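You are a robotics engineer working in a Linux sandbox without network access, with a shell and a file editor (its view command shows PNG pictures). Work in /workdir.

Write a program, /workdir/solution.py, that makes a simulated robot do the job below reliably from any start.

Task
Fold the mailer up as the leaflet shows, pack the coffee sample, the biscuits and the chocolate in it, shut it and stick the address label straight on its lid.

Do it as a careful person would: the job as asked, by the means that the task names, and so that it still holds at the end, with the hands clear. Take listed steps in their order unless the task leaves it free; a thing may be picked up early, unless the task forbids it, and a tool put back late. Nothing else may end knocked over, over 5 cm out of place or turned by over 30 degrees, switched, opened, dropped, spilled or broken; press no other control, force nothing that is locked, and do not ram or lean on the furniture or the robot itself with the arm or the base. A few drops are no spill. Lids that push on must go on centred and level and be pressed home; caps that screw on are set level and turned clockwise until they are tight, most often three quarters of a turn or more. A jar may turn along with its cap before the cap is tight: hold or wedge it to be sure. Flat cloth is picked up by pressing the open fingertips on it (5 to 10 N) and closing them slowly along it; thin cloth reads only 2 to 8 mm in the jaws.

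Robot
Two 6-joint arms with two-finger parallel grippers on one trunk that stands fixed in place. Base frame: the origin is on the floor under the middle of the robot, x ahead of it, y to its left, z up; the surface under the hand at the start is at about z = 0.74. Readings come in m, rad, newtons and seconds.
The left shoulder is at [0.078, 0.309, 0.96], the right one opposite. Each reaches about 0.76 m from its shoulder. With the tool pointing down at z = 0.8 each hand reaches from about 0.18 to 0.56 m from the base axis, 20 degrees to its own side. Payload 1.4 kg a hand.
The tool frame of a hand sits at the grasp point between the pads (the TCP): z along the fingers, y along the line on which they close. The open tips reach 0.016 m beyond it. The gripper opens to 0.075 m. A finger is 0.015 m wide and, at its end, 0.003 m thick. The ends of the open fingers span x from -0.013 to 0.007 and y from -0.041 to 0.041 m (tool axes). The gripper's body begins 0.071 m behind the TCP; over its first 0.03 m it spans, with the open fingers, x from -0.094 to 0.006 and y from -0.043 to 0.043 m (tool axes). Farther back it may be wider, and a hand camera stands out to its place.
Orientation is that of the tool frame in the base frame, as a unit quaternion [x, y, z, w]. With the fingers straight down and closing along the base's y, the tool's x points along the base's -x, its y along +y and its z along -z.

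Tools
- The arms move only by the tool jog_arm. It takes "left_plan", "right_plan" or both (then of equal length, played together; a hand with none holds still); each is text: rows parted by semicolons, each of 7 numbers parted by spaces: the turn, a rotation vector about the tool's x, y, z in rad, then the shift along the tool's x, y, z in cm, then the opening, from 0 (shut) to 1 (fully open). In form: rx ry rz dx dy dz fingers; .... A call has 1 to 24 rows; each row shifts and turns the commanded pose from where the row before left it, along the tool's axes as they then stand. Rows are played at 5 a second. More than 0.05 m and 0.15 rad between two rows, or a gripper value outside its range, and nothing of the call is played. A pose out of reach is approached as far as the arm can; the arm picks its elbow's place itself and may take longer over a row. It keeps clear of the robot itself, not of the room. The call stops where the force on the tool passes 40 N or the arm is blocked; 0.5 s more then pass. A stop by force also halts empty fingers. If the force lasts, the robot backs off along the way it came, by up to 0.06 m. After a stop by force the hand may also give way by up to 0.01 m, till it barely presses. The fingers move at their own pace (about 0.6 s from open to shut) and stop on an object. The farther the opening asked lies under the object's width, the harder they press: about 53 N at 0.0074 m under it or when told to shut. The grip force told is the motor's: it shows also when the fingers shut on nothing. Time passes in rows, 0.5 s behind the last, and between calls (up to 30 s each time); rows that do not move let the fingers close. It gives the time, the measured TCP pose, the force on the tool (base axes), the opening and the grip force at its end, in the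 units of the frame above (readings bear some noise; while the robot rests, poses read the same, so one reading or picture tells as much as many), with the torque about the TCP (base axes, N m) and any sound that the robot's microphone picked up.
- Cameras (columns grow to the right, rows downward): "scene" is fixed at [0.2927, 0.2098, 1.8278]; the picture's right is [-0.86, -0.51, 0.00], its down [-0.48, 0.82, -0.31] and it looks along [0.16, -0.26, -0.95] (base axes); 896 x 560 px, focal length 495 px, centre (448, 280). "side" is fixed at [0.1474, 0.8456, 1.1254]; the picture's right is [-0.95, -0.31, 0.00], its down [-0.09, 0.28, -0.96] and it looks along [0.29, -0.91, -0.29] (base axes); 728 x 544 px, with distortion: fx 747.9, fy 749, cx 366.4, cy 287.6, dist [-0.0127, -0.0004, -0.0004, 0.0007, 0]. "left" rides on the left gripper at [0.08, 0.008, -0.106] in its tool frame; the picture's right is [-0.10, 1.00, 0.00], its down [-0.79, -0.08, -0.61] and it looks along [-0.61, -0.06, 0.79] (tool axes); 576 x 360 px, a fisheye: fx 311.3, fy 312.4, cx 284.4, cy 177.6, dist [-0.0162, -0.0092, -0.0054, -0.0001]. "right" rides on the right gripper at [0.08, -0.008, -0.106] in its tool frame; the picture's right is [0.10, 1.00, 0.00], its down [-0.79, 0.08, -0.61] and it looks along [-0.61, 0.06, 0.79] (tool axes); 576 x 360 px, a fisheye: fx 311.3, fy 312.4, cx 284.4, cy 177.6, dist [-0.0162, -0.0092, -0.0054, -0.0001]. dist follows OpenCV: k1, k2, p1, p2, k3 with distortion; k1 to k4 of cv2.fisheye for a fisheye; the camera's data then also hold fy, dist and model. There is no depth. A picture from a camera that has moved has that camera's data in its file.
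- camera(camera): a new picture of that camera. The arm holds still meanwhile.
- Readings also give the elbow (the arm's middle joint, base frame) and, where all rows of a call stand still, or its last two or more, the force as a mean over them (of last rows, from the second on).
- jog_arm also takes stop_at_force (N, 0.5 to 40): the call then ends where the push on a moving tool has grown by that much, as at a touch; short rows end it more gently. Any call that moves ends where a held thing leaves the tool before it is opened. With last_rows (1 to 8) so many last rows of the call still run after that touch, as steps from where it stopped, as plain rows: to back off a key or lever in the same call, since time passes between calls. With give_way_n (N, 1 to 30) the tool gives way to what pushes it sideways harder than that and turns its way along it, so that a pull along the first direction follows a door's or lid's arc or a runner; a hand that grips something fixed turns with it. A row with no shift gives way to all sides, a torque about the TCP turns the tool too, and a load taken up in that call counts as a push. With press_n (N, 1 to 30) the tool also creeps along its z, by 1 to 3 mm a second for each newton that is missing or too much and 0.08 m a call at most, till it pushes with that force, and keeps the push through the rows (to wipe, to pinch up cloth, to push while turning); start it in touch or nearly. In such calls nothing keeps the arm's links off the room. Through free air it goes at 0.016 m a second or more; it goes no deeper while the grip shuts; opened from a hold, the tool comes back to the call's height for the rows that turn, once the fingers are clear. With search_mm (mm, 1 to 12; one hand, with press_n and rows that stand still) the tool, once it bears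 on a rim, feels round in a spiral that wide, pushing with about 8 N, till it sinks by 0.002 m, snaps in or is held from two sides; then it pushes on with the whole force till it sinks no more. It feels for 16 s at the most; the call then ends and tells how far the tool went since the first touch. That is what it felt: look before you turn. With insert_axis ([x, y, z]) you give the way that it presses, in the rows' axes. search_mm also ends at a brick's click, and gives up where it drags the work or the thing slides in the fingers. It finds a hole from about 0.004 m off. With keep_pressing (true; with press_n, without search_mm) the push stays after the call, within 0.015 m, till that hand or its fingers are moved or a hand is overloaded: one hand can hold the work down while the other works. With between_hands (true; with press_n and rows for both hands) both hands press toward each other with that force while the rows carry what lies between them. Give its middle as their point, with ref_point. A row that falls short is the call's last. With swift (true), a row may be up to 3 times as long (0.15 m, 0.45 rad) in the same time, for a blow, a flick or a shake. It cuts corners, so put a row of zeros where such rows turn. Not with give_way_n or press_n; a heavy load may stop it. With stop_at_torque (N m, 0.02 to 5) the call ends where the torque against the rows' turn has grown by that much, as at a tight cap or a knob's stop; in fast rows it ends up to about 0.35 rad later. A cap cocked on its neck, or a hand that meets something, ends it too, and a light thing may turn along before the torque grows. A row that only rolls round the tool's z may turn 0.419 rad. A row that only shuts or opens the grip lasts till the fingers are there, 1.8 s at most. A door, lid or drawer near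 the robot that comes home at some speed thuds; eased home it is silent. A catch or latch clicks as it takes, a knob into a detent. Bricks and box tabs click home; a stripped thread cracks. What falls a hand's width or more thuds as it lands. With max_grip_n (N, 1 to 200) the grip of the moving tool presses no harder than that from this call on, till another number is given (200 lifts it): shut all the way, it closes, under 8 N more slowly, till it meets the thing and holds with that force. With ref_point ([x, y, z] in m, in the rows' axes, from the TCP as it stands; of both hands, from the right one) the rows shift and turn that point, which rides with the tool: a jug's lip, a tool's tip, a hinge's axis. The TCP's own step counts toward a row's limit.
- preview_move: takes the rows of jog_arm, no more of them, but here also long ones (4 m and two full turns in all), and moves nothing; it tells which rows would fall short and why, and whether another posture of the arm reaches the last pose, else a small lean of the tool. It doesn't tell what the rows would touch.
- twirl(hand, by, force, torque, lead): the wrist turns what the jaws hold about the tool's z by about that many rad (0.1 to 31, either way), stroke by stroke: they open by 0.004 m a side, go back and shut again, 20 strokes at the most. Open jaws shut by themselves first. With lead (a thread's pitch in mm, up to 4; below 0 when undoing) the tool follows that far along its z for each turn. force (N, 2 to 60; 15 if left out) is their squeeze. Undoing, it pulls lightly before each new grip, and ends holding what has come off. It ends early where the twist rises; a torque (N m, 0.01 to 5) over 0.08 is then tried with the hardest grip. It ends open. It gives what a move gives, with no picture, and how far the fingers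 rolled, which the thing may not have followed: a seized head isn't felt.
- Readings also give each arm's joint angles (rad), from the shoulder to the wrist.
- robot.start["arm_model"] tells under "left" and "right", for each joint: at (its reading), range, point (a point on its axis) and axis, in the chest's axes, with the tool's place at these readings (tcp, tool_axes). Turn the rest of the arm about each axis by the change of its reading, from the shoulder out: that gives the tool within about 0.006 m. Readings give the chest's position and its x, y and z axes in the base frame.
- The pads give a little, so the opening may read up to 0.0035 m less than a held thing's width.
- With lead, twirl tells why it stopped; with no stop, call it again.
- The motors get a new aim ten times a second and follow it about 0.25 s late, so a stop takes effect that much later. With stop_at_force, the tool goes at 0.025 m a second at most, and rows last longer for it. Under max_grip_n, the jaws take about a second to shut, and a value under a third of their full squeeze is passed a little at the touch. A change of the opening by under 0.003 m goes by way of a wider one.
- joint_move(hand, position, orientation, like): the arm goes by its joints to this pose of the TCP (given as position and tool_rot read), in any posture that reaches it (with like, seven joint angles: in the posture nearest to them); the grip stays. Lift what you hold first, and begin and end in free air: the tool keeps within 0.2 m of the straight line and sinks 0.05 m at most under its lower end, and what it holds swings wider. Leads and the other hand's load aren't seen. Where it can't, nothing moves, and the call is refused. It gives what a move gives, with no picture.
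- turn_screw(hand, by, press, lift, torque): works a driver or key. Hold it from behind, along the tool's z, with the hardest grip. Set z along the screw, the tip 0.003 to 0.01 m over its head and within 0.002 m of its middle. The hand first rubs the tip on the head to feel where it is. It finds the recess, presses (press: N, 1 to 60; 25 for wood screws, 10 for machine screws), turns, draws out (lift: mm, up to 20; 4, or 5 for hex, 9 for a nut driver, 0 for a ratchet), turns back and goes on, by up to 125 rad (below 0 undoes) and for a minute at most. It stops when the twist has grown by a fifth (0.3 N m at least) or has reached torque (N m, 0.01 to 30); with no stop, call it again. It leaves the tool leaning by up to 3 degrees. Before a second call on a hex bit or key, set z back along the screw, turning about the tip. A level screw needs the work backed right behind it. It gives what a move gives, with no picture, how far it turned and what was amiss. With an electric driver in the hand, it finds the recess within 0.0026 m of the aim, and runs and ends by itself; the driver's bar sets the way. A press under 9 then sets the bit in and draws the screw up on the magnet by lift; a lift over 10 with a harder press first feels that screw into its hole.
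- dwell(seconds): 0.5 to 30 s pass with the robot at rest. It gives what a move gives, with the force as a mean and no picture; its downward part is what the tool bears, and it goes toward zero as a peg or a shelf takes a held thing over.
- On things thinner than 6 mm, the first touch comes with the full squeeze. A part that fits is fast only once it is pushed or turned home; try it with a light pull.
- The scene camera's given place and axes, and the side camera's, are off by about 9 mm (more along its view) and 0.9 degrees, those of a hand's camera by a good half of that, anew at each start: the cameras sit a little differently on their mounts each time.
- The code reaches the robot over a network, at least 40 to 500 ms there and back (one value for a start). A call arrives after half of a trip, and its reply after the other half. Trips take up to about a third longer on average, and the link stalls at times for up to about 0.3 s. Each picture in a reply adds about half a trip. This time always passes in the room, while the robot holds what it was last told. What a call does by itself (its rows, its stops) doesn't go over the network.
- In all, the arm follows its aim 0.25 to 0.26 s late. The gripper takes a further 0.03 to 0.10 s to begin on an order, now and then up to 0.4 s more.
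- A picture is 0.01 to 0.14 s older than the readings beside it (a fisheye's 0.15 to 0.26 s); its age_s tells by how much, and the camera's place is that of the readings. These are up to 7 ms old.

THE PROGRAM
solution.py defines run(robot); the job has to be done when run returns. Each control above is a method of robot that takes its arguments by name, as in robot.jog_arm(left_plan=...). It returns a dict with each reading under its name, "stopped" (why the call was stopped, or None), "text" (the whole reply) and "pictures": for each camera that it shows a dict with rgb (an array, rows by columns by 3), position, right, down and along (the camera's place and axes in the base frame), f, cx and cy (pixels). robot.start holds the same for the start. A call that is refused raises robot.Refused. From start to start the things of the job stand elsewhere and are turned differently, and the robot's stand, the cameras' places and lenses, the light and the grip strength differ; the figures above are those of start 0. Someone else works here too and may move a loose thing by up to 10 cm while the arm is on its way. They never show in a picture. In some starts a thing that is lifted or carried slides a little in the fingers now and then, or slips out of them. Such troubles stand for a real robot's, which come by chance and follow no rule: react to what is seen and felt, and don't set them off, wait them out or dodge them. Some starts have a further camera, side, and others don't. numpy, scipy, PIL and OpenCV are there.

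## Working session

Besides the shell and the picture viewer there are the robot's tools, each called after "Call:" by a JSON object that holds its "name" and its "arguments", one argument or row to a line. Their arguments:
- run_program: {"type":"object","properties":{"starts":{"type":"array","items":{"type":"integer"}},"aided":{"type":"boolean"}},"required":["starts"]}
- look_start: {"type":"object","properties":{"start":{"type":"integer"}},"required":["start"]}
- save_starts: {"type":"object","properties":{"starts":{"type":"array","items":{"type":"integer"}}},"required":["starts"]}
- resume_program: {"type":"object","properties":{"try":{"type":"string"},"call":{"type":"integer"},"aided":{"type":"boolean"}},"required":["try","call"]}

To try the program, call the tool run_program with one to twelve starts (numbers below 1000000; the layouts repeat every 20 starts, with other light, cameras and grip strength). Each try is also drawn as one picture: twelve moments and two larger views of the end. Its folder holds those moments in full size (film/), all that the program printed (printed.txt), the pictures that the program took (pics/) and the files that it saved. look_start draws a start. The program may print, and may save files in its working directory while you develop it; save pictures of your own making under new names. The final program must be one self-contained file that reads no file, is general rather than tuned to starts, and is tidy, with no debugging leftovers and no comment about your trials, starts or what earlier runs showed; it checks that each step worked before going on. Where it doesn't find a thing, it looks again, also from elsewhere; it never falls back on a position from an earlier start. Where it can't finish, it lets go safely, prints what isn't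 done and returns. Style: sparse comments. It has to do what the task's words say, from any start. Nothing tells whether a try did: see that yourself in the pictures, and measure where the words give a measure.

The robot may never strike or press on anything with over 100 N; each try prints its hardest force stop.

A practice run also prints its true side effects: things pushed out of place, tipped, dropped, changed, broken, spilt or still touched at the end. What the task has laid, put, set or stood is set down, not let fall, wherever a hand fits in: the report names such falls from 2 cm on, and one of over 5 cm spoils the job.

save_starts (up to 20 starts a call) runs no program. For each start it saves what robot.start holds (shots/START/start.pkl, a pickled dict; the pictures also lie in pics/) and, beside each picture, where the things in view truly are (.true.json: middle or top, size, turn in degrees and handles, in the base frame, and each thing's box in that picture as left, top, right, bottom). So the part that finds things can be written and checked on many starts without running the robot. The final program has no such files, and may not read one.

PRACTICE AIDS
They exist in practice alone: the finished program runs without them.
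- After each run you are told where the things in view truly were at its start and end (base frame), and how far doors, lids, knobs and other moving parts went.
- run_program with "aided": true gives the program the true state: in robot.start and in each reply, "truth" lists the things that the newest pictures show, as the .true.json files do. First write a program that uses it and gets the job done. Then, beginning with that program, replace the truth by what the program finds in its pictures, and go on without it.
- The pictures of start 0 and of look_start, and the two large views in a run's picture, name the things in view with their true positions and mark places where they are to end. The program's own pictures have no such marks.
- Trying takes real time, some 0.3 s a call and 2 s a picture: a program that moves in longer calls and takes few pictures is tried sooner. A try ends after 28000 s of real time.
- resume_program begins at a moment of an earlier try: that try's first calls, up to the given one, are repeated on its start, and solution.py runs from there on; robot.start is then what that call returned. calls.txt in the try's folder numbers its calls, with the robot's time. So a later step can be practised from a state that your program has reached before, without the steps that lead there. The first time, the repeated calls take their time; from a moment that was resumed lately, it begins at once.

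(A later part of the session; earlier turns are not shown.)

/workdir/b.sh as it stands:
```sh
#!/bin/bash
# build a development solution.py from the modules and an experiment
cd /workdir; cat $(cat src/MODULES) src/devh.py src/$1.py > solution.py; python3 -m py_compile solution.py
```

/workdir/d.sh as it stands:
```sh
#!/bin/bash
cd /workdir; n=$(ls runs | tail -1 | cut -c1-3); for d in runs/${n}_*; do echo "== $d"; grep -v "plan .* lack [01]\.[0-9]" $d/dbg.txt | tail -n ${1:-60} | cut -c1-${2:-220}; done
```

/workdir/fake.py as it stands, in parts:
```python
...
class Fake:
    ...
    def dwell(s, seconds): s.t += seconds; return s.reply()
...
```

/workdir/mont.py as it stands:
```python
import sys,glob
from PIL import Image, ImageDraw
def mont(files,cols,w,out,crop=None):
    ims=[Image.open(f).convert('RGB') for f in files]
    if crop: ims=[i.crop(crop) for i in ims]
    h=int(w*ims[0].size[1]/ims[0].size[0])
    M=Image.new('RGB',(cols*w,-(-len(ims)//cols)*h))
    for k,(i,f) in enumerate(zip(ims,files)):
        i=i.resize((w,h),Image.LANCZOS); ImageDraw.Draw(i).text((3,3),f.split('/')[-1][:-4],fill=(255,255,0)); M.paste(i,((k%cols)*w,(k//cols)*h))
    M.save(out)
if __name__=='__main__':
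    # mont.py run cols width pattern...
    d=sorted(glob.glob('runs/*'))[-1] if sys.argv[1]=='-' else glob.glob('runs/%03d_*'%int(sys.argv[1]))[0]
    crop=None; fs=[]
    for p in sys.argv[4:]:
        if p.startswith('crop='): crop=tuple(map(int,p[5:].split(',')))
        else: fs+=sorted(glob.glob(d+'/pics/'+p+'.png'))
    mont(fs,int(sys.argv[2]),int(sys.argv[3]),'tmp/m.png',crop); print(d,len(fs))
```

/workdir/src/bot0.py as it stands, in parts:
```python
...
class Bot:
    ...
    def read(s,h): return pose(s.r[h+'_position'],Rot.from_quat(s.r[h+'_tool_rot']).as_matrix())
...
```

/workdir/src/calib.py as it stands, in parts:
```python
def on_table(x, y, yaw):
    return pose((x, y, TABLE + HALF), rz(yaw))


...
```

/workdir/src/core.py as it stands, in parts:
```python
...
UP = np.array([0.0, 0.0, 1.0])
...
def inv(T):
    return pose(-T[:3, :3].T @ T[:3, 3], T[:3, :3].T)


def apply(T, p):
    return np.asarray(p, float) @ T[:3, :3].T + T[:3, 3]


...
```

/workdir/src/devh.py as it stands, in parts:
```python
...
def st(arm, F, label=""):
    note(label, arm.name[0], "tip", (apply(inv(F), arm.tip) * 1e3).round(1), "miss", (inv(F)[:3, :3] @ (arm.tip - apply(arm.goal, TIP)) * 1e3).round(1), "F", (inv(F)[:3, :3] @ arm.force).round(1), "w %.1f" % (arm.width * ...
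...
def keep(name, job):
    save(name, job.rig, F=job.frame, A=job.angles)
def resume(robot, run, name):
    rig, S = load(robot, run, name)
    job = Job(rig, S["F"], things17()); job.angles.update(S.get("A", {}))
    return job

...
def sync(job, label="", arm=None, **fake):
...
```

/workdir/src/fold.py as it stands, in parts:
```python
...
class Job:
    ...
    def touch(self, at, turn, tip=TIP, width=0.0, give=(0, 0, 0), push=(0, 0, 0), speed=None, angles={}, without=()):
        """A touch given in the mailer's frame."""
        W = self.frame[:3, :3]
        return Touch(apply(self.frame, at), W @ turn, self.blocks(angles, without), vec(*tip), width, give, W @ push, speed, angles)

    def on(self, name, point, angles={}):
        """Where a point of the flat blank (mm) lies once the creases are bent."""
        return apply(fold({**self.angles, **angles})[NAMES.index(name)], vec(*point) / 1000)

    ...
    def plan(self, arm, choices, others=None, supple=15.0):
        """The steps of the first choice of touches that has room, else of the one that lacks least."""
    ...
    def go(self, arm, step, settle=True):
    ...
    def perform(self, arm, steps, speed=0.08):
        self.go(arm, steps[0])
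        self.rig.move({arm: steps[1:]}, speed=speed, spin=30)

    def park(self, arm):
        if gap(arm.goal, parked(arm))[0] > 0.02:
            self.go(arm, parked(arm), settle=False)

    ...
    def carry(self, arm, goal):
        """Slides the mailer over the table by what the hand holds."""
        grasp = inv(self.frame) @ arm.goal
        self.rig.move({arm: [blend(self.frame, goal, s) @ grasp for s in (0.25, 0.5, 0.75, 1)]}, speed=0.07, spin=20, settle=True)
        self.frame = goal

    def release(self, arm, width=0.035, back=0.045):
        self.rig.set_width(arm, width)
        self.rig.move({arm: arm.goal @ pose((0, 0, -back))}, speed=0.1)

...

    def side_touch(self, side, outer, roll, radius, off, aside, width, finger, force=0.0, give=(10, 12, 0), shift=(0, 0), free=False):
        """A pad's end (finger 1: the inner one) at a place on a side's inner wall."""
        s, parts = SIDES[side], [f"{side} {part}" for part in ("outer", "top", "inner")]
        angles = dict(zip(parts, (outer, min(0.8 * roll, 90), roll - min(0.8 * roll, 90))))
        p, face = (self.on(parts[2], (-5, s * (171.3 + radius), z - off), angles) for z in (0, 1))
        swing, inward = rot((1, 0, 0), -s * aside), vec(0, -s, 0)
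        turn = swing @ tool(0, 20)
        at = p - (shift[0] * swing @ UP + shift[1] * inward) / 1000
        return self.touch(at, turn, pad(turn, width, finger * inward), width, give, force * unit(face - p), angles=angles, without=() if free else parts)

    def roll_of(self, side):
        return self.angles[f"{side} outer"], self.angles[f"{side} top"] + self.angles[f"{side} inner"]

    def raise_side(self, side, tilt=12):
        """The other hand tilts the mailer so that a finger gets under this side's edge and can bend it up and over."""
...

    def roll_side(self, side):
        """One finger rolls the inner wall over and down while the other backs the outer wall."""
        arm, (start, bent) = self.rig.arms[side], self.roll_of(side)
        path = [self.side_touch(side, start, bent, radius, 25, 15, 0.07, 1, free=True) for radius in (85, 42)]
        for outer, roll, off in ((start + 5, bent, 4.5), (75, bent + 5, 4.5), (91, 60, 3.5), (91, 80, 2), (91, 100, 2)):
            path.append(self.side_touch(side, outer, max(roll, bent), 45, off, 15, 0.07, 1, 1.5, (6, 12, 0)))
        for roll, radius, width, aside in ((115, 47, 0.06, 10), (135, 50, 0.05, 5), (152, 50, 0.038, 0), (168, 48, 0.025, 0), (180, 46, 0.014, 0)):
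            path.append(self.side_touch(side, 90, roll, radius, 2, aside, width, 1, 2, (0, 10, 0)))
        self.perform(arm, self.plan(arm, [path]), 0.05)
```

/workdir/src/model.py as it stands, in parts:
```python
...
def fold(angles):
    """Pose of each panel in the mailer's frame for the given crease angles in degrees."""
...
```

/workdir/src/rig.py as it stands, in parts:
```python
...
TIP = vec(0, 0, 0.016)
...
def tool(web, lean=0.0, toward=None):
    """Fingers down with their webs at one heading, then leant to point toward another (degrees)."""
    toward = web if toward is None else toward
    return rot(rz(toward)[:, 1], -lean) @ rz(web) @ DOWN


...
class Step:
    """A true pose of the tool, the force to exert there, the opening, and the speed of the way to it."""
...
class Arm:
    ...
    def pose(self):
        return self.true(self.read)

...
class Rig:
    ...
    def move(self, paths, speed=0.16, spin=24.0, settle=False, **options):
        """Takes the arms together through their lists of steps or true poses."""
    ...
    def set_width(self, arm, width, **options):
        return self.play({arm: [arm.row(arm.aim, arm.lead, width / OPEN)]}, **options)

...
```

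Call:
{"name": "resume_program", "arguments": {
  "try": "053_start17",
  "call": 340,
  "aided": true
}}

```text
start 17: the program ran to its end; ended at 652 s after 37 calls; force stops 0; side effects: none; picture: runs/054_start17/film.png
truly, at the start (base frame, m): mailer middle [0.341, -0.033, 0.741], turned -101.0 degrees; coffee sample middle [0.593, 0.288, 0.756], turned 88.0 degrees; mailer inside top [0.345, -0.034, 0.743], turned -101.0 degrees; biscuits middle [0.499, 0.302, 0.756], turned 79.0 degrees; chocolate middle [0.407, 0.305, 0.756], turned 87.0 degrees; address label middle [0.436, -0.362, 0.815], turned -101.0 degrees; mailer right outer wall middle [0.317, -0.16, 0.741], turned to -0.0 degrees (shut 90.0, open 0.0); mailer right wall top middle [0.309, -0.198, 0.741], turned to 0.0 degrees (shut 90.0, open 0.0); mailer right front ear middle [0.228, -0.13, 0.741], turned to -0.0 degrees (shut 90.0, open 0.0); mailer right back ear middle [0.41, -0.165, 0.741], turned to 0.0 degrees (shut 90.0, open 0.0); mailer front wall middle [0.249, -0.015, 0.741], turned to 0.0 degrees (shut 90.0, open 0.0); mailer back wall middle [0.434, -0.051, 0.741], turned to -0.0 degrees (shut 90.0, open 0.0); mailer right inner wall middle [0.302, -0.235, 0.741], turned to 0.0 degrees (shut 90.0, open 0.0); mailer right lid wing middle [0.504, -0.176, 0.741], turned to 0.0 degrees (shut 90.0, open 0.0); mailer left outer wall middle [0.366, 0.093, 0.741], turned to -0.0 degrees (shut 90.0, open 0.0); mailer lid middle [0.525, -0.069, 0.741], turned to -0.0 degrees (shut 90.0, open 0.0)
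truly, at the end (base frame, m): mailer middle [0.358, -0.029, 0.742], turned -86.0 degrees; coffee sample middle [0.593, 0.288, 0.756], turned 88.0 degrees; mailer inside top [0.362, -0.028, 0.743], turned -86.0 degrees; biscuits middle [0.499, 0.302, 0.756], turned 79.0 degrees; chocolate middle [0.407, 0.305, 0.756], turned 87.0 degrees; address label middle [0.436, -0.362, 0.815], turned -101.0 degrees; mailer right inner wall middle [0.365, -0.133, 0.817], turned to 61.4 degrees (shut 90.0, open 0.0); mailer right wall top middle [0.367, -0.166, 0.8], turned to 45.1 degrees (shut 90.0, open 0.0); mailer right front ear middle [0.328, -0.122, 0.778], turned to 86.8 degrees (shut 90.0, open 0.0); mailer right outer wall middle [0.366, -0.144, 0.769], turned to 51.1 degrees (shut 90.0, open 0.0); mailer right back ear middle [0.433, -0.117, 0.784], turned to 82.6 degrees (shut 90.0, open 0.0); mailer front wall middle [0.296, -0.033, 0.777], turned to 84.9 degrees (shut 90.0, open 0.0); mailer back wall middle [0.444, -0.023, 0.764], turned to 39.8 degrees (shut 90.0, open 0.0); mailer right lid wing middle [0.523, -0.127, 0.824], turned to 0.2 degrees (shut 90.0, open 0.0); mailer lid middle [0.516, -0.018, 0.824], turned to -0.1 degrees (shut 90.0, open 0.0); mailer left front ear middle [0.316, 0.062, 0.778], turned to 81.8 degrees (shut 90.0, open 0.0)
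truly, parts that move: mailer right outer wall turns from 90 (shut) to 0 (open) degrees: -0 at the start, -0 to 90.4 on the way, 51.1 at the end; mailer right wall top turns from 90 (shut) to 0 (open) degrees: 0 at the start, 0 to 92 on the way, 45.1 at the end; mailer right front ear turns from 90 (shut) to 0 (open) degrees: -0 at the start, -0 to 90.8 on the way, 86.8 at the end; mailer right back ear turns from 90 (shut) to 0 (open) degrees: 0 at the start, 0 to 91.8 on the way, 82.6 at the end; mailer front wall turns from 90 (shut) to 0 (open) degrees: 0 at the start, 0 to 84.9 on the way, 84.9 at the end; mailer back wall turns from 90 (shut) to 0 (open) degrees: -0 at the start, -0 to 86.4 on the way, 39.8 at the end; mailer right inner wall turns from 90 (shut) to 0 (open) degrees: 0 at the start, 0 to 109.5 on the way, 61.4 at the end; mailer right lid wing turns from 90 (shut) to 0 (open) degrees: 0 at the start, 0 to 0.2 on the way, 0.2 at the end
```

```bash
cd /workdir; ./d.sh 42 220 | grep -v "^left\|^right_\|^chest"; python3 mont.py - 3 600 '*_left' '*_right'
```

```text
== runs/054_start17
[341] time_s: 594.6
right joints allow a turn about the tool's z of: [1.396, -1.745]
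[342] STOPPED stopped in row 1 (right hand): the held thing left the tool; the commanded pose is now the measured one
[345] full [0.36, -0.029, 0.742] 4.000 0 Lbackear=86 Lfrontear=82 Rbackear=90 Rfrontear=90 Rinner=109 Router=90 Rtop=71
[350] released [0.36, -0.029, 0.742] 4.000 0 back=86 Lbackear=86 Lfrontear=82 Rfrontear=90 Rinner=110 Router=90 Rtop=69
[350] CHECKPOINT stuck
[356] both [0.359, -0.029, 0.741] 4.000 0 back=40 front=85 Lbackear=86 Lfrontear=82 Rfrontear=87 Rinner=60
[377] end [0.358, -0.029, 0.742] 4.000 0 back=40 front=85 Lfrontear=82 Rbackear=83 Rfrontear=87 Rinner=61 Router=51 Rtop=45
runs/054_start17 7
```

View /workdir/tmp/m.png

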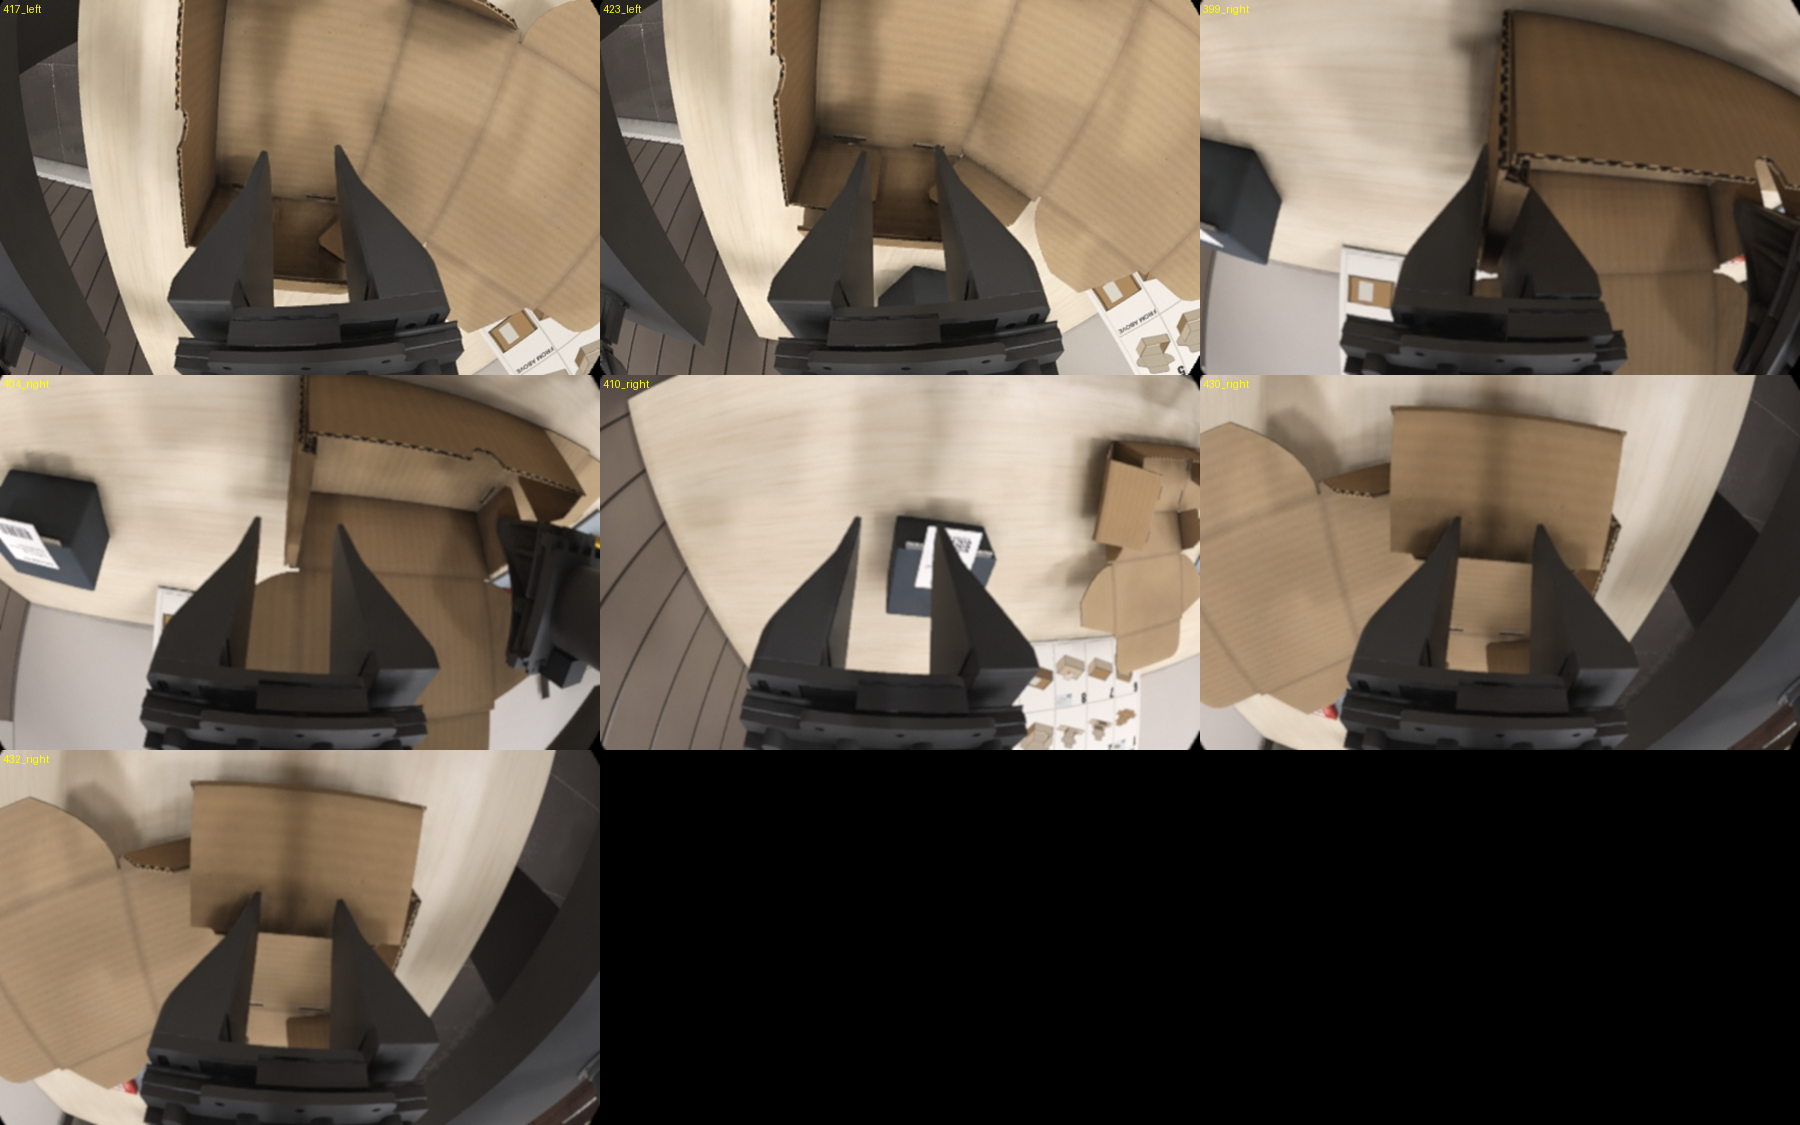

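```bash
cd /workdir; cat > src/x2.py <<'EOF'
def main(robot):
    job=resume(robot,'054_start17','stuck'); rig=job.rig
    L,R=rig.left,rig.right
    parts=('right outer','right top','right inner','right front ear','right back ear')
    def T(z,f=0,sp=None,free=False): return job.touch((0,-0.090,z),tool(90,0),TIP,0.04,(15,15,0),-f*UP,sp,without=() if free else parts)
    steps=job.plan(R,[[T(0.09,free=True),T(0.075,0,0.02),T(0.074,4),T(0.073,10),T(0.073,18),T(0.073,26)]])
    job.go(R,steps[0]); sync(job,'above',R)
    for s in steps[1:]:
        rig.move({R:s}); st(R,job.frame); sync(job,'press',R)
    rig.move({R:steps[0]},speed=0.05); sync(job,'up',R)
EOF
./b.sh x2; python3 fake.py
```

```text
  plan right lack 0.0  choice 0
 r tip [ -0. -90.  75.] miss [-0. -0.  0.] F [0. 0. 0.] w 40.0
 r tip [ -0. -90.  74.] miss [-0.  0.  0.] F [0. 0. 0.] w 40.0
 r tip [ -0. -90.  73.] miss [-0. -0.  0.] F [0. 0. 0.] w 40.0
 r tip [ -0. -90.  73.] miss [-0. -0. -0.] F [0. 0. 0.] w 40.0
 r tip [ -0. -90.  73.] miss [-0. -0. -0.] F [0. 0. 0.] w 40.0
robot time 12 s, cpu 1 s
```

Call:
{"name": "resume_program", "arguments": {
  "try": "054_start17",
  "call": 350,
  "aided": true
}}

```text
start 17: the program ran to its end; ended at 626 s after 31 calls; force stops 0; side effects: gift box left front ear is still touched; gift box left back ear is still touched; gift box right inner is still touched; picture: runs/055_start17/film.png
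truly, at the start (base frame, m): mailer middle [0.341, -0.033, 0.741], turned -101.0 degrees; coffee sample middle [0.593, 0.288, 0.756], turned 88.0 degrees; mailer inside top [0.345, -0.034, 0.743], turned -101.0 degrees; biscuits middle [0.499, 0.302, 0.756], turned 79.0 degrees; chocolate middle [0.407, 0.305, 0.756], turned 87.0 degrees; address label middle [0.436, -0.362, 0.815], turned -101.0 degrees; mailer right outer wall middle [0.317, -0.16, 0.741], turned to -0.0 degrees (shut 90.0, open 0.0); mailer right wall top middle [0.309, -0.198, 0.741], turned to 0.0 degrees (shut 90.0, open 0.0); mailer right front ear middle [0.228, -0.13, 0.741], turned to -0.0 degrees (shut 90.0, open 0.0); mailer right back ear middle [0.41, -0.165, 0.741], turned to 0.0 degrees (shut 90.0, open 0.0); mailer front wall middle [0.249, -0.015, 0.741], turned to 0.0 degrees (shut 90.0, open 0.0); mailer back wall middle [0.434, -0.051, 0.741], turned to -0.0 degrees (shut 90.0, open 0.0); mailer right inner wall middle [0.302, -0.235, 0.741], turned to 0.0 degrees (shut 90.0, open 0.0); mailer right lid wing middle [0.504, -0.176, 0.741], turned to 0.0 degrees (shut 90.0, open 0.0); mailer left outer wall middle [0.366, 0.093, 0.741], turned to -0.0 degrees (shut 90.0, open 0.0); mailer lid middle [0.525, -0.069, 0.741], turned to -0.0 degrees (shut 90.0, open 0.0)
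truly, at the end (base frame, m): mailer middle [0.36, -0.029, 0.742], turned -86.0 degrees; coffee sample middle [0.593, 0.288, 0.756], turned 88.0 degrees; mailer inside top [0.364, -0.029, 0.743], turned -86.0 degrees; biscuits middle [0.499, 0.302, 0.756], turned 79.0 degrees; chocolate middle [0.407, 0.305, 0.756], turned 87.0 degrees; address label middle [0.436, -0.362, 0.815], turned -101.0 degrees; mailer left back ear middle [0.387, 0.065, 0.777], turned to 86.2 degrees (shut 90.0, open 0.0); mailer right inner wall middle [0.368, -0.133, 0.815], turned to 65.3 degrees (shut 90.0, open 0.0); mailer left front ear middle [0.317, 0.061, 0.777], turned to 82.2 degrees (shut 90.0, open 0.0); mailer left outer wall middle [0.35, 0.099, 0.742], turned to 0.5 degrees (shut 90.0, open 0.0); mailer right wall top middle [0.37, -0.167, 0.8], turned to 44.7 degrees (shut 90.0, open 0.0); mailer right front ear middle [0.332, -0.123, 0.777], turned to 86.8 degrees (shut 90.0, open 0.0); mailer right back ear middle [0.401, -0.116, 0.777], turned to 90.2 degrees (shut 90.0, open 0.0); mailer right lid wing middle [0.436, -0.132, 0.87], turned to 0.2 degrees (shut 90.0, open 0.0); mailer right outer wall middle [0.369, -0.145, 0.769], turned to 50.9 degrees (shut 90.0, open 0.0); mailer left wall top middle [0.347, 0.138, 0.742], turned to -0.0 degrees (shut 90.0, open 0.0)
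truly, parts that move: mailer right outer wall turns from 90 (shut) to 0 (open) degrees: -0 at the start, -0 to 89.9 on the way, 50.9 at the end; mailer right wall top turns from 90 (shut) to 0 (open) degrees: 0 at the start, 0 to 78.4 on the way, 44.7 at the end; mailer right front ear turns from 90 (shut) to 0 (open) degrees: -0 at the start, -0 to 91.3 on the way, 86.8 at the end; mailer right back ear turns from 90 (shut) to 0 (open) degrees: 0 at the start, 0 to 90.2 on the way, 90.2 at the end; mailer front wall turns from 90 (shut) to 0 (open) degrees: 0 at the start, 0 to 0 on the way, 0 at the end; mailer back wall turns from 90 (shut) to 0 (open) degrees: -0 at the start, -0 to 86.2 on the way, 86.2 at the end; mailer right inner wall turns from 90 (shut) to 0 (open) degrees: 0 at the start, 0 to 109.5 on the way, 65.3 at the end; mailer right lid wing turns from 90 (shut) to 0 (open) degrees: 0 at the start, 0 to 0.2 on the way, 0.2 at the end
```

```bash
cd /workdir; ./d.sh 42 220; python3 mont.py - 3 600 '*_right'
```

```text
== runs/055_start17
[357] above [0.36, -0.029, 0.742] 4.000 0 Lbackear=86 Lfrontear=83 Rbackear=89 Rfrontear=87 Rinner=65 Router=51 Rtop=47
[358]  r tip [  0.5 -89.7  78. ] miss [0.5 0.3 3. ] F [1.2 0.8 6. ] w 39.3
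[361] press [0.36, -0.029, 0.742] 4.000 0 Lbackear=86 Lfrontear=82 Rbackear=89 Rfrontear=87 Rinner=68 Router=50 Rtop=50
[362]  r tip [  0.2 -89.2  77.1] miss [0.2 0.8 3.1] F [-0.1  2.1  9. ] w 39.3
[365] press [0.36, -0.029, 0.742] 4.000 0 Lbackear=86 Lfrontear=82 Rbackear=89 Rfrontear=88 Rinner=68 Router=50 Rtop=50
[366]  r tip [ -1.  -88.1  75.6] miss [-1.   1.9  2.6] F [ 0.3 -0.  14.8] w 39.3
[369] press [0.36, -0.029, 0.741] 4.000 0 Lbackear=86 Lfrontear=82 Rbackear=89 Rfrontear=88 Rinner=69 Router=50 Rtop=49
[370]  r tip [ -1.5 -87.2  73.3] miss [-1.5  2.8  0.3] F [-0.9 -0.8 22.8] w 39.0
[373] press [0.36, -0.029, 0.741] 5.000 0 Lbackear=86 Lfrontear=82 Rbackear=90 Rfrontear=91 Rinner=73 Router=51 Rtop=46
[374]  r tip [ -6.9 -88.9  67.6] miss [-5.4  1.1 -5.4] F [ 1.1  1.  27.7] w 38.9
[377] press [0.36, -0.029, 0.741] 5.000 0 Lbackear=86 Lfrontear=82 Rbackear=90 Rfrontear=91 Rinner=75 Router=51 Rtop=44
[381] up [0.36, -0.029, 0.742] 4.000 0 Lbackear=86 Lfrontear=82 Rbackear=90 Rfrontear=87 Rinner=65 Router=51 Rtop=45
runs/055_start17 7
```

```bash
cd /workdir; python3 - <<'EOF'
s=open('src/fold.py').read()
s=s.replace("give=(10, 12, 0), shift=(0, 0), free=False):","give=(10, 12, 0), shift=(0, 0), free=False, lean=20):")
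s=s.replace("p, face = (self.on(parts[2], (-5, s * (171.3 + radius), z - off), angles) for z in (0, 1))","p, face = (self.on(parts[2], (1.2 * lean - 29, s * (171.3 + radius), z - off), angles) for z in (0, 1))")
s=s.replace("turn = swing @ tool(0, 20)","turn = swing @ tool(0, lean)")
a=s.index("        for roll, radius, width, aside in ((115, 47")
s=s[:a]+'''        for roll, radius, width, aside, lean in ((115, 47, 0.06, 10, 28), (135, 50, 0.05, 5, 36), (152, 50, 0.038, 0, 44),
                                                 (168, 48, 0.025, 0, 48), (180, 46, 0.014, 0, 48)):
            path.append(self.side_touch(side, 90, roll, radius, 2, aside, width, 1, 2, (0, 3, 0), lean=lean))
        self.perform(arm, self.plan(arm, [path]), 0.05)
'''
open('src/fold.py','w').write(s)
EOF
cat > src/x2.py <<'EOF'
def main(robot):
    job=resume(robot,'053_start17','raised'); rig=job.rig
    L,R=rig.left,rig.right
    job.angles.update({'right outer':50,'right top':44,'right inner':2})
    job.roll_side('right')
    sync(job,'pre',R); st(R,job.frame,'pre')
    if not FAKE: keep('pre',job)
    T=R.goal; z=apply(inv(job.frame)@T,TIP)[2]
    rig.set_width(R,0.0105); sync(job,'w',R)
    for h,f in ((0.016,2),(0.010,3),(0.006,5),(0.006,10),(0.006,16),(0.006,22)):
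        rig.move({R:Step(pose((h-z)*UP)@T,-f*UP,0.0105)},speed=0.03); st(R,job.frame,'down'); sync(job,'down',R)
    rig.set_width(R,0); st(R,job.frame,'full'); sync(job,'full',R)
    rig.set_width(R,0.02); sync(job,'open',R)
    rig.move({R:Step(T)}); job.release(R,0.03,0.08)
    rig.robot.dwell(seconds=8); sync(job,'later',R)
    if not FAKE: keep('right',job)
EOF
./b.sh x2; python3 fake.py
```

```text
  plan right lack 0.0  choice 0
pre r tip [ 29.3 -91.2  25.8] miss [0. 0. 0.] F [0. 0. 0.] w 14.0
down r tip [ 29.3 -91.2  16. ] miss [-0.  0. -0.] F [0. 0. 0.] w 10.5
down r tip [ 29.3 -91.2  10. ] miss [ 0. -0. -0.] F [0. 0. 0.] w 10.5
down r tip [ 29.3 -91.2   6. ] miss [-0.  0.  0.] F [0. 0. 0.] w 10.5
down r tip [ 29.3 -91.2   6. ] miss [-0.  0.  0.] F [0. 0. 0.] w 10.5
down r tip [ 29.3 -91.2   6. ] miss [-0.  0.  0.] F [0. 0. 0.] w 10.5
down r tip [ 29.3 -91.2   6. ] miss [-0.  0.  0.] F [0. 0. 0.] w 10.5
full r tip [ 29.3 -91.2   6. ] miss [-0.  0.  0.] F [0. 0. 0.] w 0.0
robot time 29 s, cpu 1 s
```

Call:
{"name": "resume_program", "arguments": {
  "try": "053_start17",
  "call": 330,
  "aided": true
}}

```text
start 17: the program ran to its end; ended at 631 s after 53 calls; force stops 2, the hardest at 44 N; side effects: gift box left back ear is still touched; picture: runs/056_start17/film.png
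truly, at the start (base frame, m): mailer middle [0.341, -0.033, 0.741], turned -101.0 degrees; coffee sample middle [0.593, 0.288, 0.756], turned 88.0 degrees; mailer inside top [0.345, -0.034, 0.743], turned -101.0 degrees; biscuits middle [0.499, 0.302, 0.756], turned 79.0 degrees; chocolate middle [0.407, 0.305, 0.756], turned 87.0 degrees; address label middle [0.436, -0.362, 0.815], turned -101.0 degrees; mailer right outer wall middle [0.317, -0.16, 0.741], turned to -0.0 degrees (shut 90.0, open 0.0); mailer right wall top middle [0.309, -0.198, 0.741], turned to 0.0 degrees (shut 90.0, open 0.0); mailer right front ear middle [0.228, -0.13, 0.741], turned to -0.0 degrees (shut 90.0, open 0.0); mailer right back ear middle [0.41, -0.165, 0.741], turned to 0.0 degrees (shut 90.0, open 0.0); mailer front wall middle [0.249, -0.015, 0.741], turned to 0.0 degrees (shut 90.0, open 0.0); mailer back wall middle [0.434, -0.051, 0.741], turned to -0.0 degrees (shut 90.0, open 0.0); mailer right inner wall middle [0.302, -0.235, 0.741], turned to 0.0 degrees (shut 90.0, open 0.0); mailer right lid wing middle [0.504, -0.176, 0.741], turned to 0.0 degrees (shut 90.0, open 0.0); mailer left outer wall middle [0.366, 0.093, 0.741], turned to -0.0 degrees (shut 90.0, open 0.0); mailer lid middle [0.525, -0.069, 0.741], turned to -0.0 degrees (shut 90.0, open 0.0)
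truly, at the end (base frame, m): mailer middle [0.368, -0.029, 0.742], turned -82.0 degrees; coffee sample middle [0.593, 0.288, 0.756], turned 88.0 degrees; mailer inside top [0.372, -0.028, 0.743], turned -82.0 degrees; biscuits middle [0.499, 0.302, 0.756], turned 79.0 degrees; chocolate middle [0.407, 0.305, 0.756], turned 87.0 degrees; address label middle [0.436, -0.362, 0.815], turned -101.0 degrees; mailer left back ear middle [0.389, 0.068, 0.777], turned to 83.8 degrees (shut 90.0, open 0.0); mailer right front ear middle [0.345, -0.123, 0.778], turned to 89.5 degrees (shut 90.0, open 0.0); mailer right wall top middle [0.38, -0.118, 0.813], turned to 90.3 degrees (shut 90.0, open 0.0); mailer left front ear middle [0.319, 0.06, 0.778], turned to 79.3 degrees (shut 90.0, open 0.0); mailer left outer wall middle [0.35, 0.099, 0.742], turned to 0.3 degrees (shut 90.0, open 0.0); mailer right inner wall middle [0.38, -0.114, 0.778], turned to 89.1 degrees (shut 90.0, open 0.0); mailer right outer wall middle [0.381, -0.121, 0.777], turned to 89.6 degrees (shut 90.0, open 0.0); mailer left wall top middle [0.344, 0.138, 0.742], turned to -0.0 degrees (shut 90.0, open 0.0); mailer right back ear middle [0.415, -0.113, 0.777], turned to 89.5 degrees (shut 90.0, open 0.0); mailer front wall middle [0.307, -0.037, 0.777], turned to 85.2 degrees (shut 90.0, open 0.0)
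truly, parts that move: mailer right outer wall turns from 90 (shut) to 0 (open) degrees: -0 at the start, -0 to 90.4 on the way, 89.6 at the end; mailer right wall top turns from 90 (shut) to 0 (open) degrees: 0 at the start, 0 to 94.3 on the way, 90.3 at the end; mailer right front ear turns from 90 (shut) to 0 (open) degrees: -0 at the start, -0 to 90.8 on the way, 89.5 at the end; mailer right back ear turns from 90 (shut) to 0 (open) degrees: 0 at the start, 0 to 91.8 on the way, 89.5 at the end; mailer front wall turns from 90 (shut) to 0 (open) degrees: 0 at the start, 0 to 85.2 on the way, 85.2 at the end; mailer back wall turns from 90 (shut) to 0 (open) degrees: -0 at the start, -0 to 86.4 on the way, 86.3 at the end; mailer right inner wall turns from 90 (shut) to 0 (open) degrees: 0 at the start, 0 to 107.9 on the way, 89.1 at the end; mailer right lid wing turns from 90 (shut) to 0 (open) degrees: 0 at the start, 0 to 0.2 on the way, 0.2 at the end
```

```bash
cd /workdir; ./d.sh 42 220
```

```text
== runs/056_start17
[340] pre [0.364, -0.03, 0.741] 7.000 0 Lbackear=84 Lfrontear=80 Rbackear=90 Rfrontear=90 Rinner=102 Router=90 Rtop=72
[340] pre r tip [ 18.6 -91.3  25.8] miss [-2.1 -0.2 -0. ] F [-1.9  2.5  0.3] w 14.7
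[340] CHECKPOINT pre
[341] STOPPED stopped in row 1 (right hand): the held thing left the tool; the commanded pose is now the measured one
[344] w [0.365, -0.031, 0.742] 7.000 0 Lbackear=84 Lfrontear=80 Rbackear=90 Rfrontear=90 Rinner=108 Router=90 Rtop=72
[345] TEXT heard: click, click
[345] down r tip [ 18.3 -90.7  22.9] miss [-1.5 -0.6  6.9] F [-4.8 -2.  17.9] w 9.8
[348] down [0.365, -0.03, 0.742] 7.000 0 Lbackear=84 Lfrontear=80 Rbackear=90 Rfrontear=90 Rinner=95 Router=90 Rtop=86
[349] down r tip [ 19.4 -91.9  22.2] miss [-0.3 -0.9 12.2] F [-5.9 -2.4 24. ] w 9.9
[352] down [0.365, -0.03, 0.742] 7.000 0 Lbackear=84 Lfrontear=80 Rbackear=90 Rfrontear=90 Rinner=90 Router=90 Rtop=90
[353] down r tip [ 20.4 -91.4  21.4] miss [ 0.8 -0.4 15.4] F [-11.5  -3.4  31.8] w 10.5
[356] down [0.366, -0.03, 0.742] 7.000 0 Lbackear=84 Lfrontear=80 Rbackear=90 Rfrontear=90 Rinner=90 Router=90 Rtop=91
[357] down r tip [ 17.6 -91.1  17.3] miss [-1.  -0.3 11.3] F [-8.8 -3.6 32.2] w 10.1
[360] down [0.366, -0.03, 0.742] 8.000 0 Lbackear=84 Lfrontear=80 Rbackear=90 Rfrontear=90 Rinner=90 Router=90 Rtop=91
[361] STOPPED stopped in row 2 (right hand): the force on the tool passed its limit at 40 N (the readings are from after the stop); the commanded pose is now the measured one
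[361] down r tip [ 21.7 -90.6  26.4] miss [0. 0. 0.] F [-2.8 -0.4  8.3] w 9.9
[364] down [0.368, -0.029, 0.742] 8.000 0 Lbackear=84 Lfrontear=80 Rbackear=90 Rfrontear=90 Rinner=90 Router=90 Rtop=91
[365] STOPPED stopped in row 6 (right hand): the force on the tool passed its limit at 44 N (the readings are from after the stop); the commanded pose is now the measured one
[365] down r tip [ 21.  -90.9  26.3] miss [0. 0. 0.] F [-2.1 -0.6  9.7] w 10.0
[368] down [0.368, -0.028, 0.742] 8.000 0 Lbackear=84 Lfrontear=79 Rbackear=90 Rfrontear=90 Rinner=90 Router=90 Rtop=91
[369] full r tip [ 21.  -91.4  26.5] miss [0.2 0.5 0.2] F [-2.9 -2.2  9. ] w 9.0
[372] full [0.368, -0.028, 0.742] 8.000 0 Lbackear=84 Lfrontear=79 Rbackear=90 Rfrontear=90 Rinner=90 Router=90 Rtop=91
[376] open [0.368, -0.029, 0.742] 8.000 0 Lbackear=84 Lfrontear=79 Rbackear=90 Rfrontear=90 Rinner=89 Router=90 Rtop=90
[383] later [0.368, -0.029, 0.742] 8.000 0 front=85 Lbackear=84 Lfrontear=79 Rbackear=90 Rfrontear=90 Rinner=89 Router=90 Rtop=90
[383] CHECKPOINT right
```

```bash
cd /workdir; python3 - <<'EOF'
s=open('src/fold.py').read()
a=s.index("    def roll_side(self")
s=s[:a]+'''    def roll_side(self, side):
        """One finger rolls the inner wall over while the other backs the outer wall; the palm then seats the tabs."""
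        arm, (start, bent) = self.rig.arms[side], self.roll_of(side)
        path = [self.side_touch(side, start, bent, radius, 25, 15, 0.07, 1, free=True, lean=36) for radius in (85, 42)]
        for outer, roll, off in ((start + 5, bent, 4.5), (75, bent + 5, 4.5), (91, 60, 3.5), (91, 80, 2), (91, 100, 2)):
            path.append(self.side_touch(side, outer, max(roll, bent), 45, off, 15, 0.07, 1, 1.5, (6, 6, 0), lean=36))
        for roll, radius, width, aside in ((115, 47, 0.06, 10), (135, 50, 0.05, 5), (152, 50, 0.038, 0), (168, 48, 0.025, 0), (180, 46, 0.014, 0)):
            path.append(self.side_touch(side, 90, roll, radius, 2, aside, width, 1, 2, (0, 0, 0), lean=36))
        steps = self.plan(arm, [path])
        self.perform(arm, steps, 0.05)
        self.rig.set_width(arm, 0.0105)
        self.rig.heard = ""
        for depth, force in ((0.009, 3), (0.011, 8), (0.014, 13)):
            self.rig.move({arm: Step(pose(-depth * UP) @ steps[-1].pose, -force * UP)}, speed=0.02)
            st(arm, self.frame, "seat")
            if force > 3 and "click" in self.rig.heard:
                break
        self.rig.move({arm: Step(pose(-0.002 * UP) @ steps[-1].pose)})
        self.rig.set_width(arm, 0)
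        self.angles.update({f"{side} {part}": 90.0 for part in ("outer", "top", "inner")})
'''
open('src/fold.py','w').write(s)
EOF
cat > src/x2.py <<'EOF'
def main(robot):
    job=resume(robot,'053_start17','raised'); rig=job.rig
    L,R=rig.left,rig.right
    job.angles.update({'right outer':50,'right top':44,'right inner':2})
    job.roll_side('right')
    sync(job,'right',R); st(R,job.frame,'right')
    job.release(L,0.03,0.06); job.park(L)
    sync(job,'free',R)
    job.carry(R,on_table(0.335,-0.045,0)); rig.move({R:Step(R.goal,-7*UP)})
    sync(job,'carried',R)
    if not FAKE: keep('right',job)
    job.raise_side('left')
    sync(job,'raised',L)
    if not FAKE: keep('raised',job)
    job.angles.update({'left outer':50,'left top':44,'left inner':2})
    job.roll_side('left')
    sync(job,'left',L)
    job.release(R,0.03,0.08); job.release(L,0.03,0.08); job.park(L); job.park(R)
    sync(job,'box',L)
    if not FAKE: keep('box',job)
EOF
./b.sh x2; python3 fake.py
```

```text
  plan right lack 0.2 right front ear choice 0
seat r tip [ 15.  -91.2  16.7] miss [-0. -0.  0.] F [0. 0. 0.] w 10.5
seat r tip [ 15.  -91.2  14.7] miss [-0. -0.  0.] F [0. 0. 0.] w 10.5
seat r tip [ 15.  -91.2  11.7] miss [ 0. -0. -0.] F [0. 0. 0.] w 10.5
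right r tip [ 15.  -91.2  23.7] miss [0. 0. 0.] F [0. 0. 0.] w 0.0
  plan left lack 0.0  choice 0
  plan left lack 1.1 left front ear choice 0
seat l tip [15.  91.2 16.7] miss [ 0. -0. -0.] F [0. 0. 0.] w 10.5
seat l tip [15.  91.2 14.7] miss [-0. -0. -0.] F [0. 0. 0.] w 10.5
seat l tip [15.  91.2 11.7] miss [-0.  0. -0.] F [0. 0. 0.] w 10.5
robot time 67 s, cpu 3 s
```

Call:
{"name": "resume_program", "arguments": {
  "try": "053_start17",
  "call": 330,
  "aided": true
}}

```text
start 17: the program ran to its end; ended at 684 s after 71 calls; force stops 0; side effects: gift box left side is still touched; gift box left inner is still touched; picture: runs/057_start17/film.png
truly, at the start (base frame, m): mailer middle [0.341, -0.033, 0.741], turned -101.0 degrees; coffee sample middle [0.593, 0.288, 0.756], turned 88.0 degrees; mailer inside top [0.345, -0.034, 0.743], turned -101.0 degrees; biscuits middle [0.499, 0.302, 0.756], turned 79.0 degrees; chocolate middle [0.407, 0.305, 0.756], turned 87.0 degrees; address label middle [0.436, -0.362, 0.815], turned -101.0 degrees; mailer right outer wall middle [0.317, -0.16, 0.741], turned to -0.0 degrees (shut 90.0, open 0.0); mailer right wall top middle [0.309, -0.198, 0.741], turned to 0.0 degrees (shut 90.0, open 0.0); mailer right front ear middle [0.228, -0.13, 0.741], turned to -0.0 degrees (shut 90.0, open 0.0); mailer right back ear middle [0.41, -0.165, 0.741], turned to 0.0 degrees (shut 90.0, open 0.0); mailer front wall middle [0.249, -0.015, 0.741], turned to 0.0 degrees (shut 90.0, open 0.0); mailer back wall middle [0.434, -0.051, 0.741], turned to -0.0 degrees (shut 90.0, open 0.0); mailer right inner wall middle [0.302, -0.235, 0.741], turned to 0.0 degrees (shut 90.0, open 0.0); mailer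 right lid wing middle [0.504, -0.176, 0.741], turned to 0.0 degrees (shut 90.0, open 0.0); mailer left outer wall middle [0.366, 0.093, 0.741], turned to -0.0 degrees (shut 90.0, open 0.0); mailer lid middle [0.525, -0.069, 0.741], turned to -0.0 degrees (shut 90.0, open 0.0)
truly, at the end (base frame, m): mailer middle [0.25, 0.334, 0.941], turned -96.0 degrees; coffee sample middle [0.593, 0.288, 0.756], turned 88.0 degrees; mailer inside top [0.254, 0.334, 0.94], turned -96.0 degrees; biscuits middle [0.499, 0.302, 0.756], turned 79.0 degrees; chocolate middle [0.407, 0.305, 0.756], turned 87.0 degrees; address label middle [0.436, -0.362, 0.815], turned -101.0 degrees; mailer left outer wall middle [0.285, 0.413, 0.993], turned to 89.1 degrees (shut 90.0, open 0.0); mailer left inner wall middle [0.288, 0.394, 0.991], turned to 100.0 degrees (shut 90.0, open 0.0); mailer left back ear middle [0.313, 0.415, 0.965], turned to 89.3 degrees (shut 90.0, open 0.0); mailer left wall top middle [0.312, 0.4, 1.015], turned to 59.6 degrees (shut 90.0, open 0.0); mailer left front ear middle [0.261, 0.403, 1.018], turned to 89.4 degrees (shut 90.0, open 0.0); mailer back wall middle [0.319, 0.335, 0.917], turned to 80.4 degrees (shut 90.0, open 0.0); mailer front wall middle [0.233, 0.314, 1.008], turned to 84.3 degrees (shut 90.0, open 0.0); mailer left lid wing middle [0.407, 0.414, 0.996], turned to 0.2 degrees (shut 90.0, open 0.0); mailer lid middle [0.397, 0.312, 0.963], turned to -0.2 degrees (shut 90.0, open 0.0); mailer right inner wall middle [0.291, 0.214, 0.954], turned to 64.9 degrees (shut 90.0, open 0.0)
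truly, parts that move: mailer right outer wall turns from 90 (shut) to 0 (open) degrees: -0 at the start, -0 to 90.3 on the way, 50.3 at the end; mailer right wall top turns from 90 (shut) to 0 (open) degrees: 0 at the start, 0 to 94.3 on the way, 47.7 at the end; mailer right front ear turns from 90 (shut) to 0 (open) degrees: -0 at the start, -0 to 90.1 on the way, 86.3 at the end; mailer right back ear turns from 90 (shut) to 0 (open) degrees: 0 at the start, 0 to 91.7 on the way, 86.8 at the end; mailer front wall turns from 90 (shut) to 0 (open) degrees: 0 at the start, 0 to 84.8 on the way, 84.3 at the end; mailer back wall turns from 90 (shut) to 0 (open) degrees: -0 at the start, -0 to 86.3 on the way, 80.4 at the end; mailer right inner wall turns from 90 (shut) to 0 (open) degrees: 0 at the start, 0 to 112.7 on the way, 64.9 at the end; mailer right lid wing turns from 90 (shut) to 0 (open) degrees: 0 at the start, 0 to 0.2 on the way, 0.2 at the end
```

```bash
cd /workdir; ./d.sh 42 220
```

```text
== runs/057_start17
[339] seat r tip [ 20.2 -88.8  29.2] miss [ 5.1  2.4 12.5] F [-8.5 -4.1 16.5] w 12.9
[340] seat r tip [ 19.3 -88.4  27.9] miss [ 4.3  2.8 13.2] F [-5.7 -3.  23.5] w 12.9
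[341] seat r tip [ 17.2 -89.1  22.5] miss [ 2.2  2.1 10.8] F [-7.  -1.8 27.1] w 13.0
[346] right [0.36, -0.029, 0.741] 5.000 0 Lbackear=86 Lfrontear=82 Rbackear=90 Rfrontear=90 Rinner=112 Router=90 Rtop=68
[346] right r tip [ 20.3 -91.4  30.1] miss [6.9 0.  6.4] F [-3.8 -2.3 -0.7] w 8.4
[352] free [0.36, -0.029, 0.742] 5.000 0 back=85 front=84 Lbackear=86 Rbackear=90 Rfrontear=90 Rinner=112 Router=90 Rtop=68
[361] carried [0.351, -0.042, 0.743] -1.000 1 back=85 front=84 Lbackear=86 Rbackear=90 Rfrontear=90 Rinner=112 Router=90 Rtop=68
[361] CHECKPOINT right
[376] raised [0.352, -0.046, 0.743] -1.000 1 back=82 front=84 Linner=2 Rbackear=90 Rfrontear=90 Rinner=112 Router=90 Rtop=68
[376] CHECKPOINT raised
[385] seat l tip [18.2 90.1 23.4] miss [ 3.2 -1.1  6.7] F [-1.5  0.7  7.9] w 10.9
[386] seat l tip [17.9 89.6 15.1] miss [ 2.9 -1.6  0.4] F [ 0.1  1.2 10.7] w 11.0
[387] seat l tip [18.1 91.1 14.4] miss [ 3.1 -0.1  2.7] F [-0.5  0.9 19.1] w 10.5
[388] STOPPED stopped in row 4 (left hand): the held thing left the tool; the commanded pose is now the measured one
[392] left [0.353, -0.044, 0.743] -1.000 1 back=83 Lbackear=90 Lfrontear=90 Linner=110 Louter=90 Ltop=70 Rbackear=90 Rfrontear=90 Rinner=112 Router=90 Rtop=68
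[401] box [0.25, 0.334, 0.941] -6.000 51 back=80 front=84 Lbackear=89 Lfrontear=89 Linner=100 Louter=89 Ltop=60 Rbackear=87 Rfrontear=86
[401] CHECKPOINT box
```

```bash
cd /workdir; python3 - <<'EOF'
s=open('src/fold.py').read()
a=s.index("        self.rig.set_width(arm, 0.0105)")
s=s[:a]+'''        self.seat_tabs(arm, steps[-1].pose)
        self.angles.update({f"{side} {part}": 90.0 for part in ("outer", "top", "inner")})

    def seat_tabs(self, arm, above):
        rig = self.rig
        rig.heard = ""
        for _ in range(3):
            rig.set_width(arm, 0, max_grip_n=200)
            rig.set_width(arm, 0, max_grip_n=4)
            st(arm, self.frame, "upright")
            for depth, force in ((0.009, 6), (0.012, 11), (0.014, 15), (0.016, 19)):
                rig.move({arm: Step(pose(-depth * UP) @ above, -force * UP)}, speed=0.02)
                st(arm, self.frame, "seat")
                if rig.heard.count("click") >= 2 and force > 6 or arm.force[2] > 30:
                    break
            rig.move({arm: Step(pose(-0.005 * UP) @ above)})
            if rig.heard.count("click") >= 2:
                rig.set_width(arm, 0, max_grip_n=200)
                return True
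'''
open('src/fold.py','w').write(s)
s=open('src/x2.py').read()
s=s.replace("    job.release(R,0.03,0.08); job.release(L,0.03,0.08)","    job.release(L,0.06,0.08); job.release(R,0.04,0.08)")
open('src/x2.py','w').write(s)
EOF
./b.sh x2; python3 fake.py | tail -1
```

```text
robot time 96 s, cpu 4 s
```

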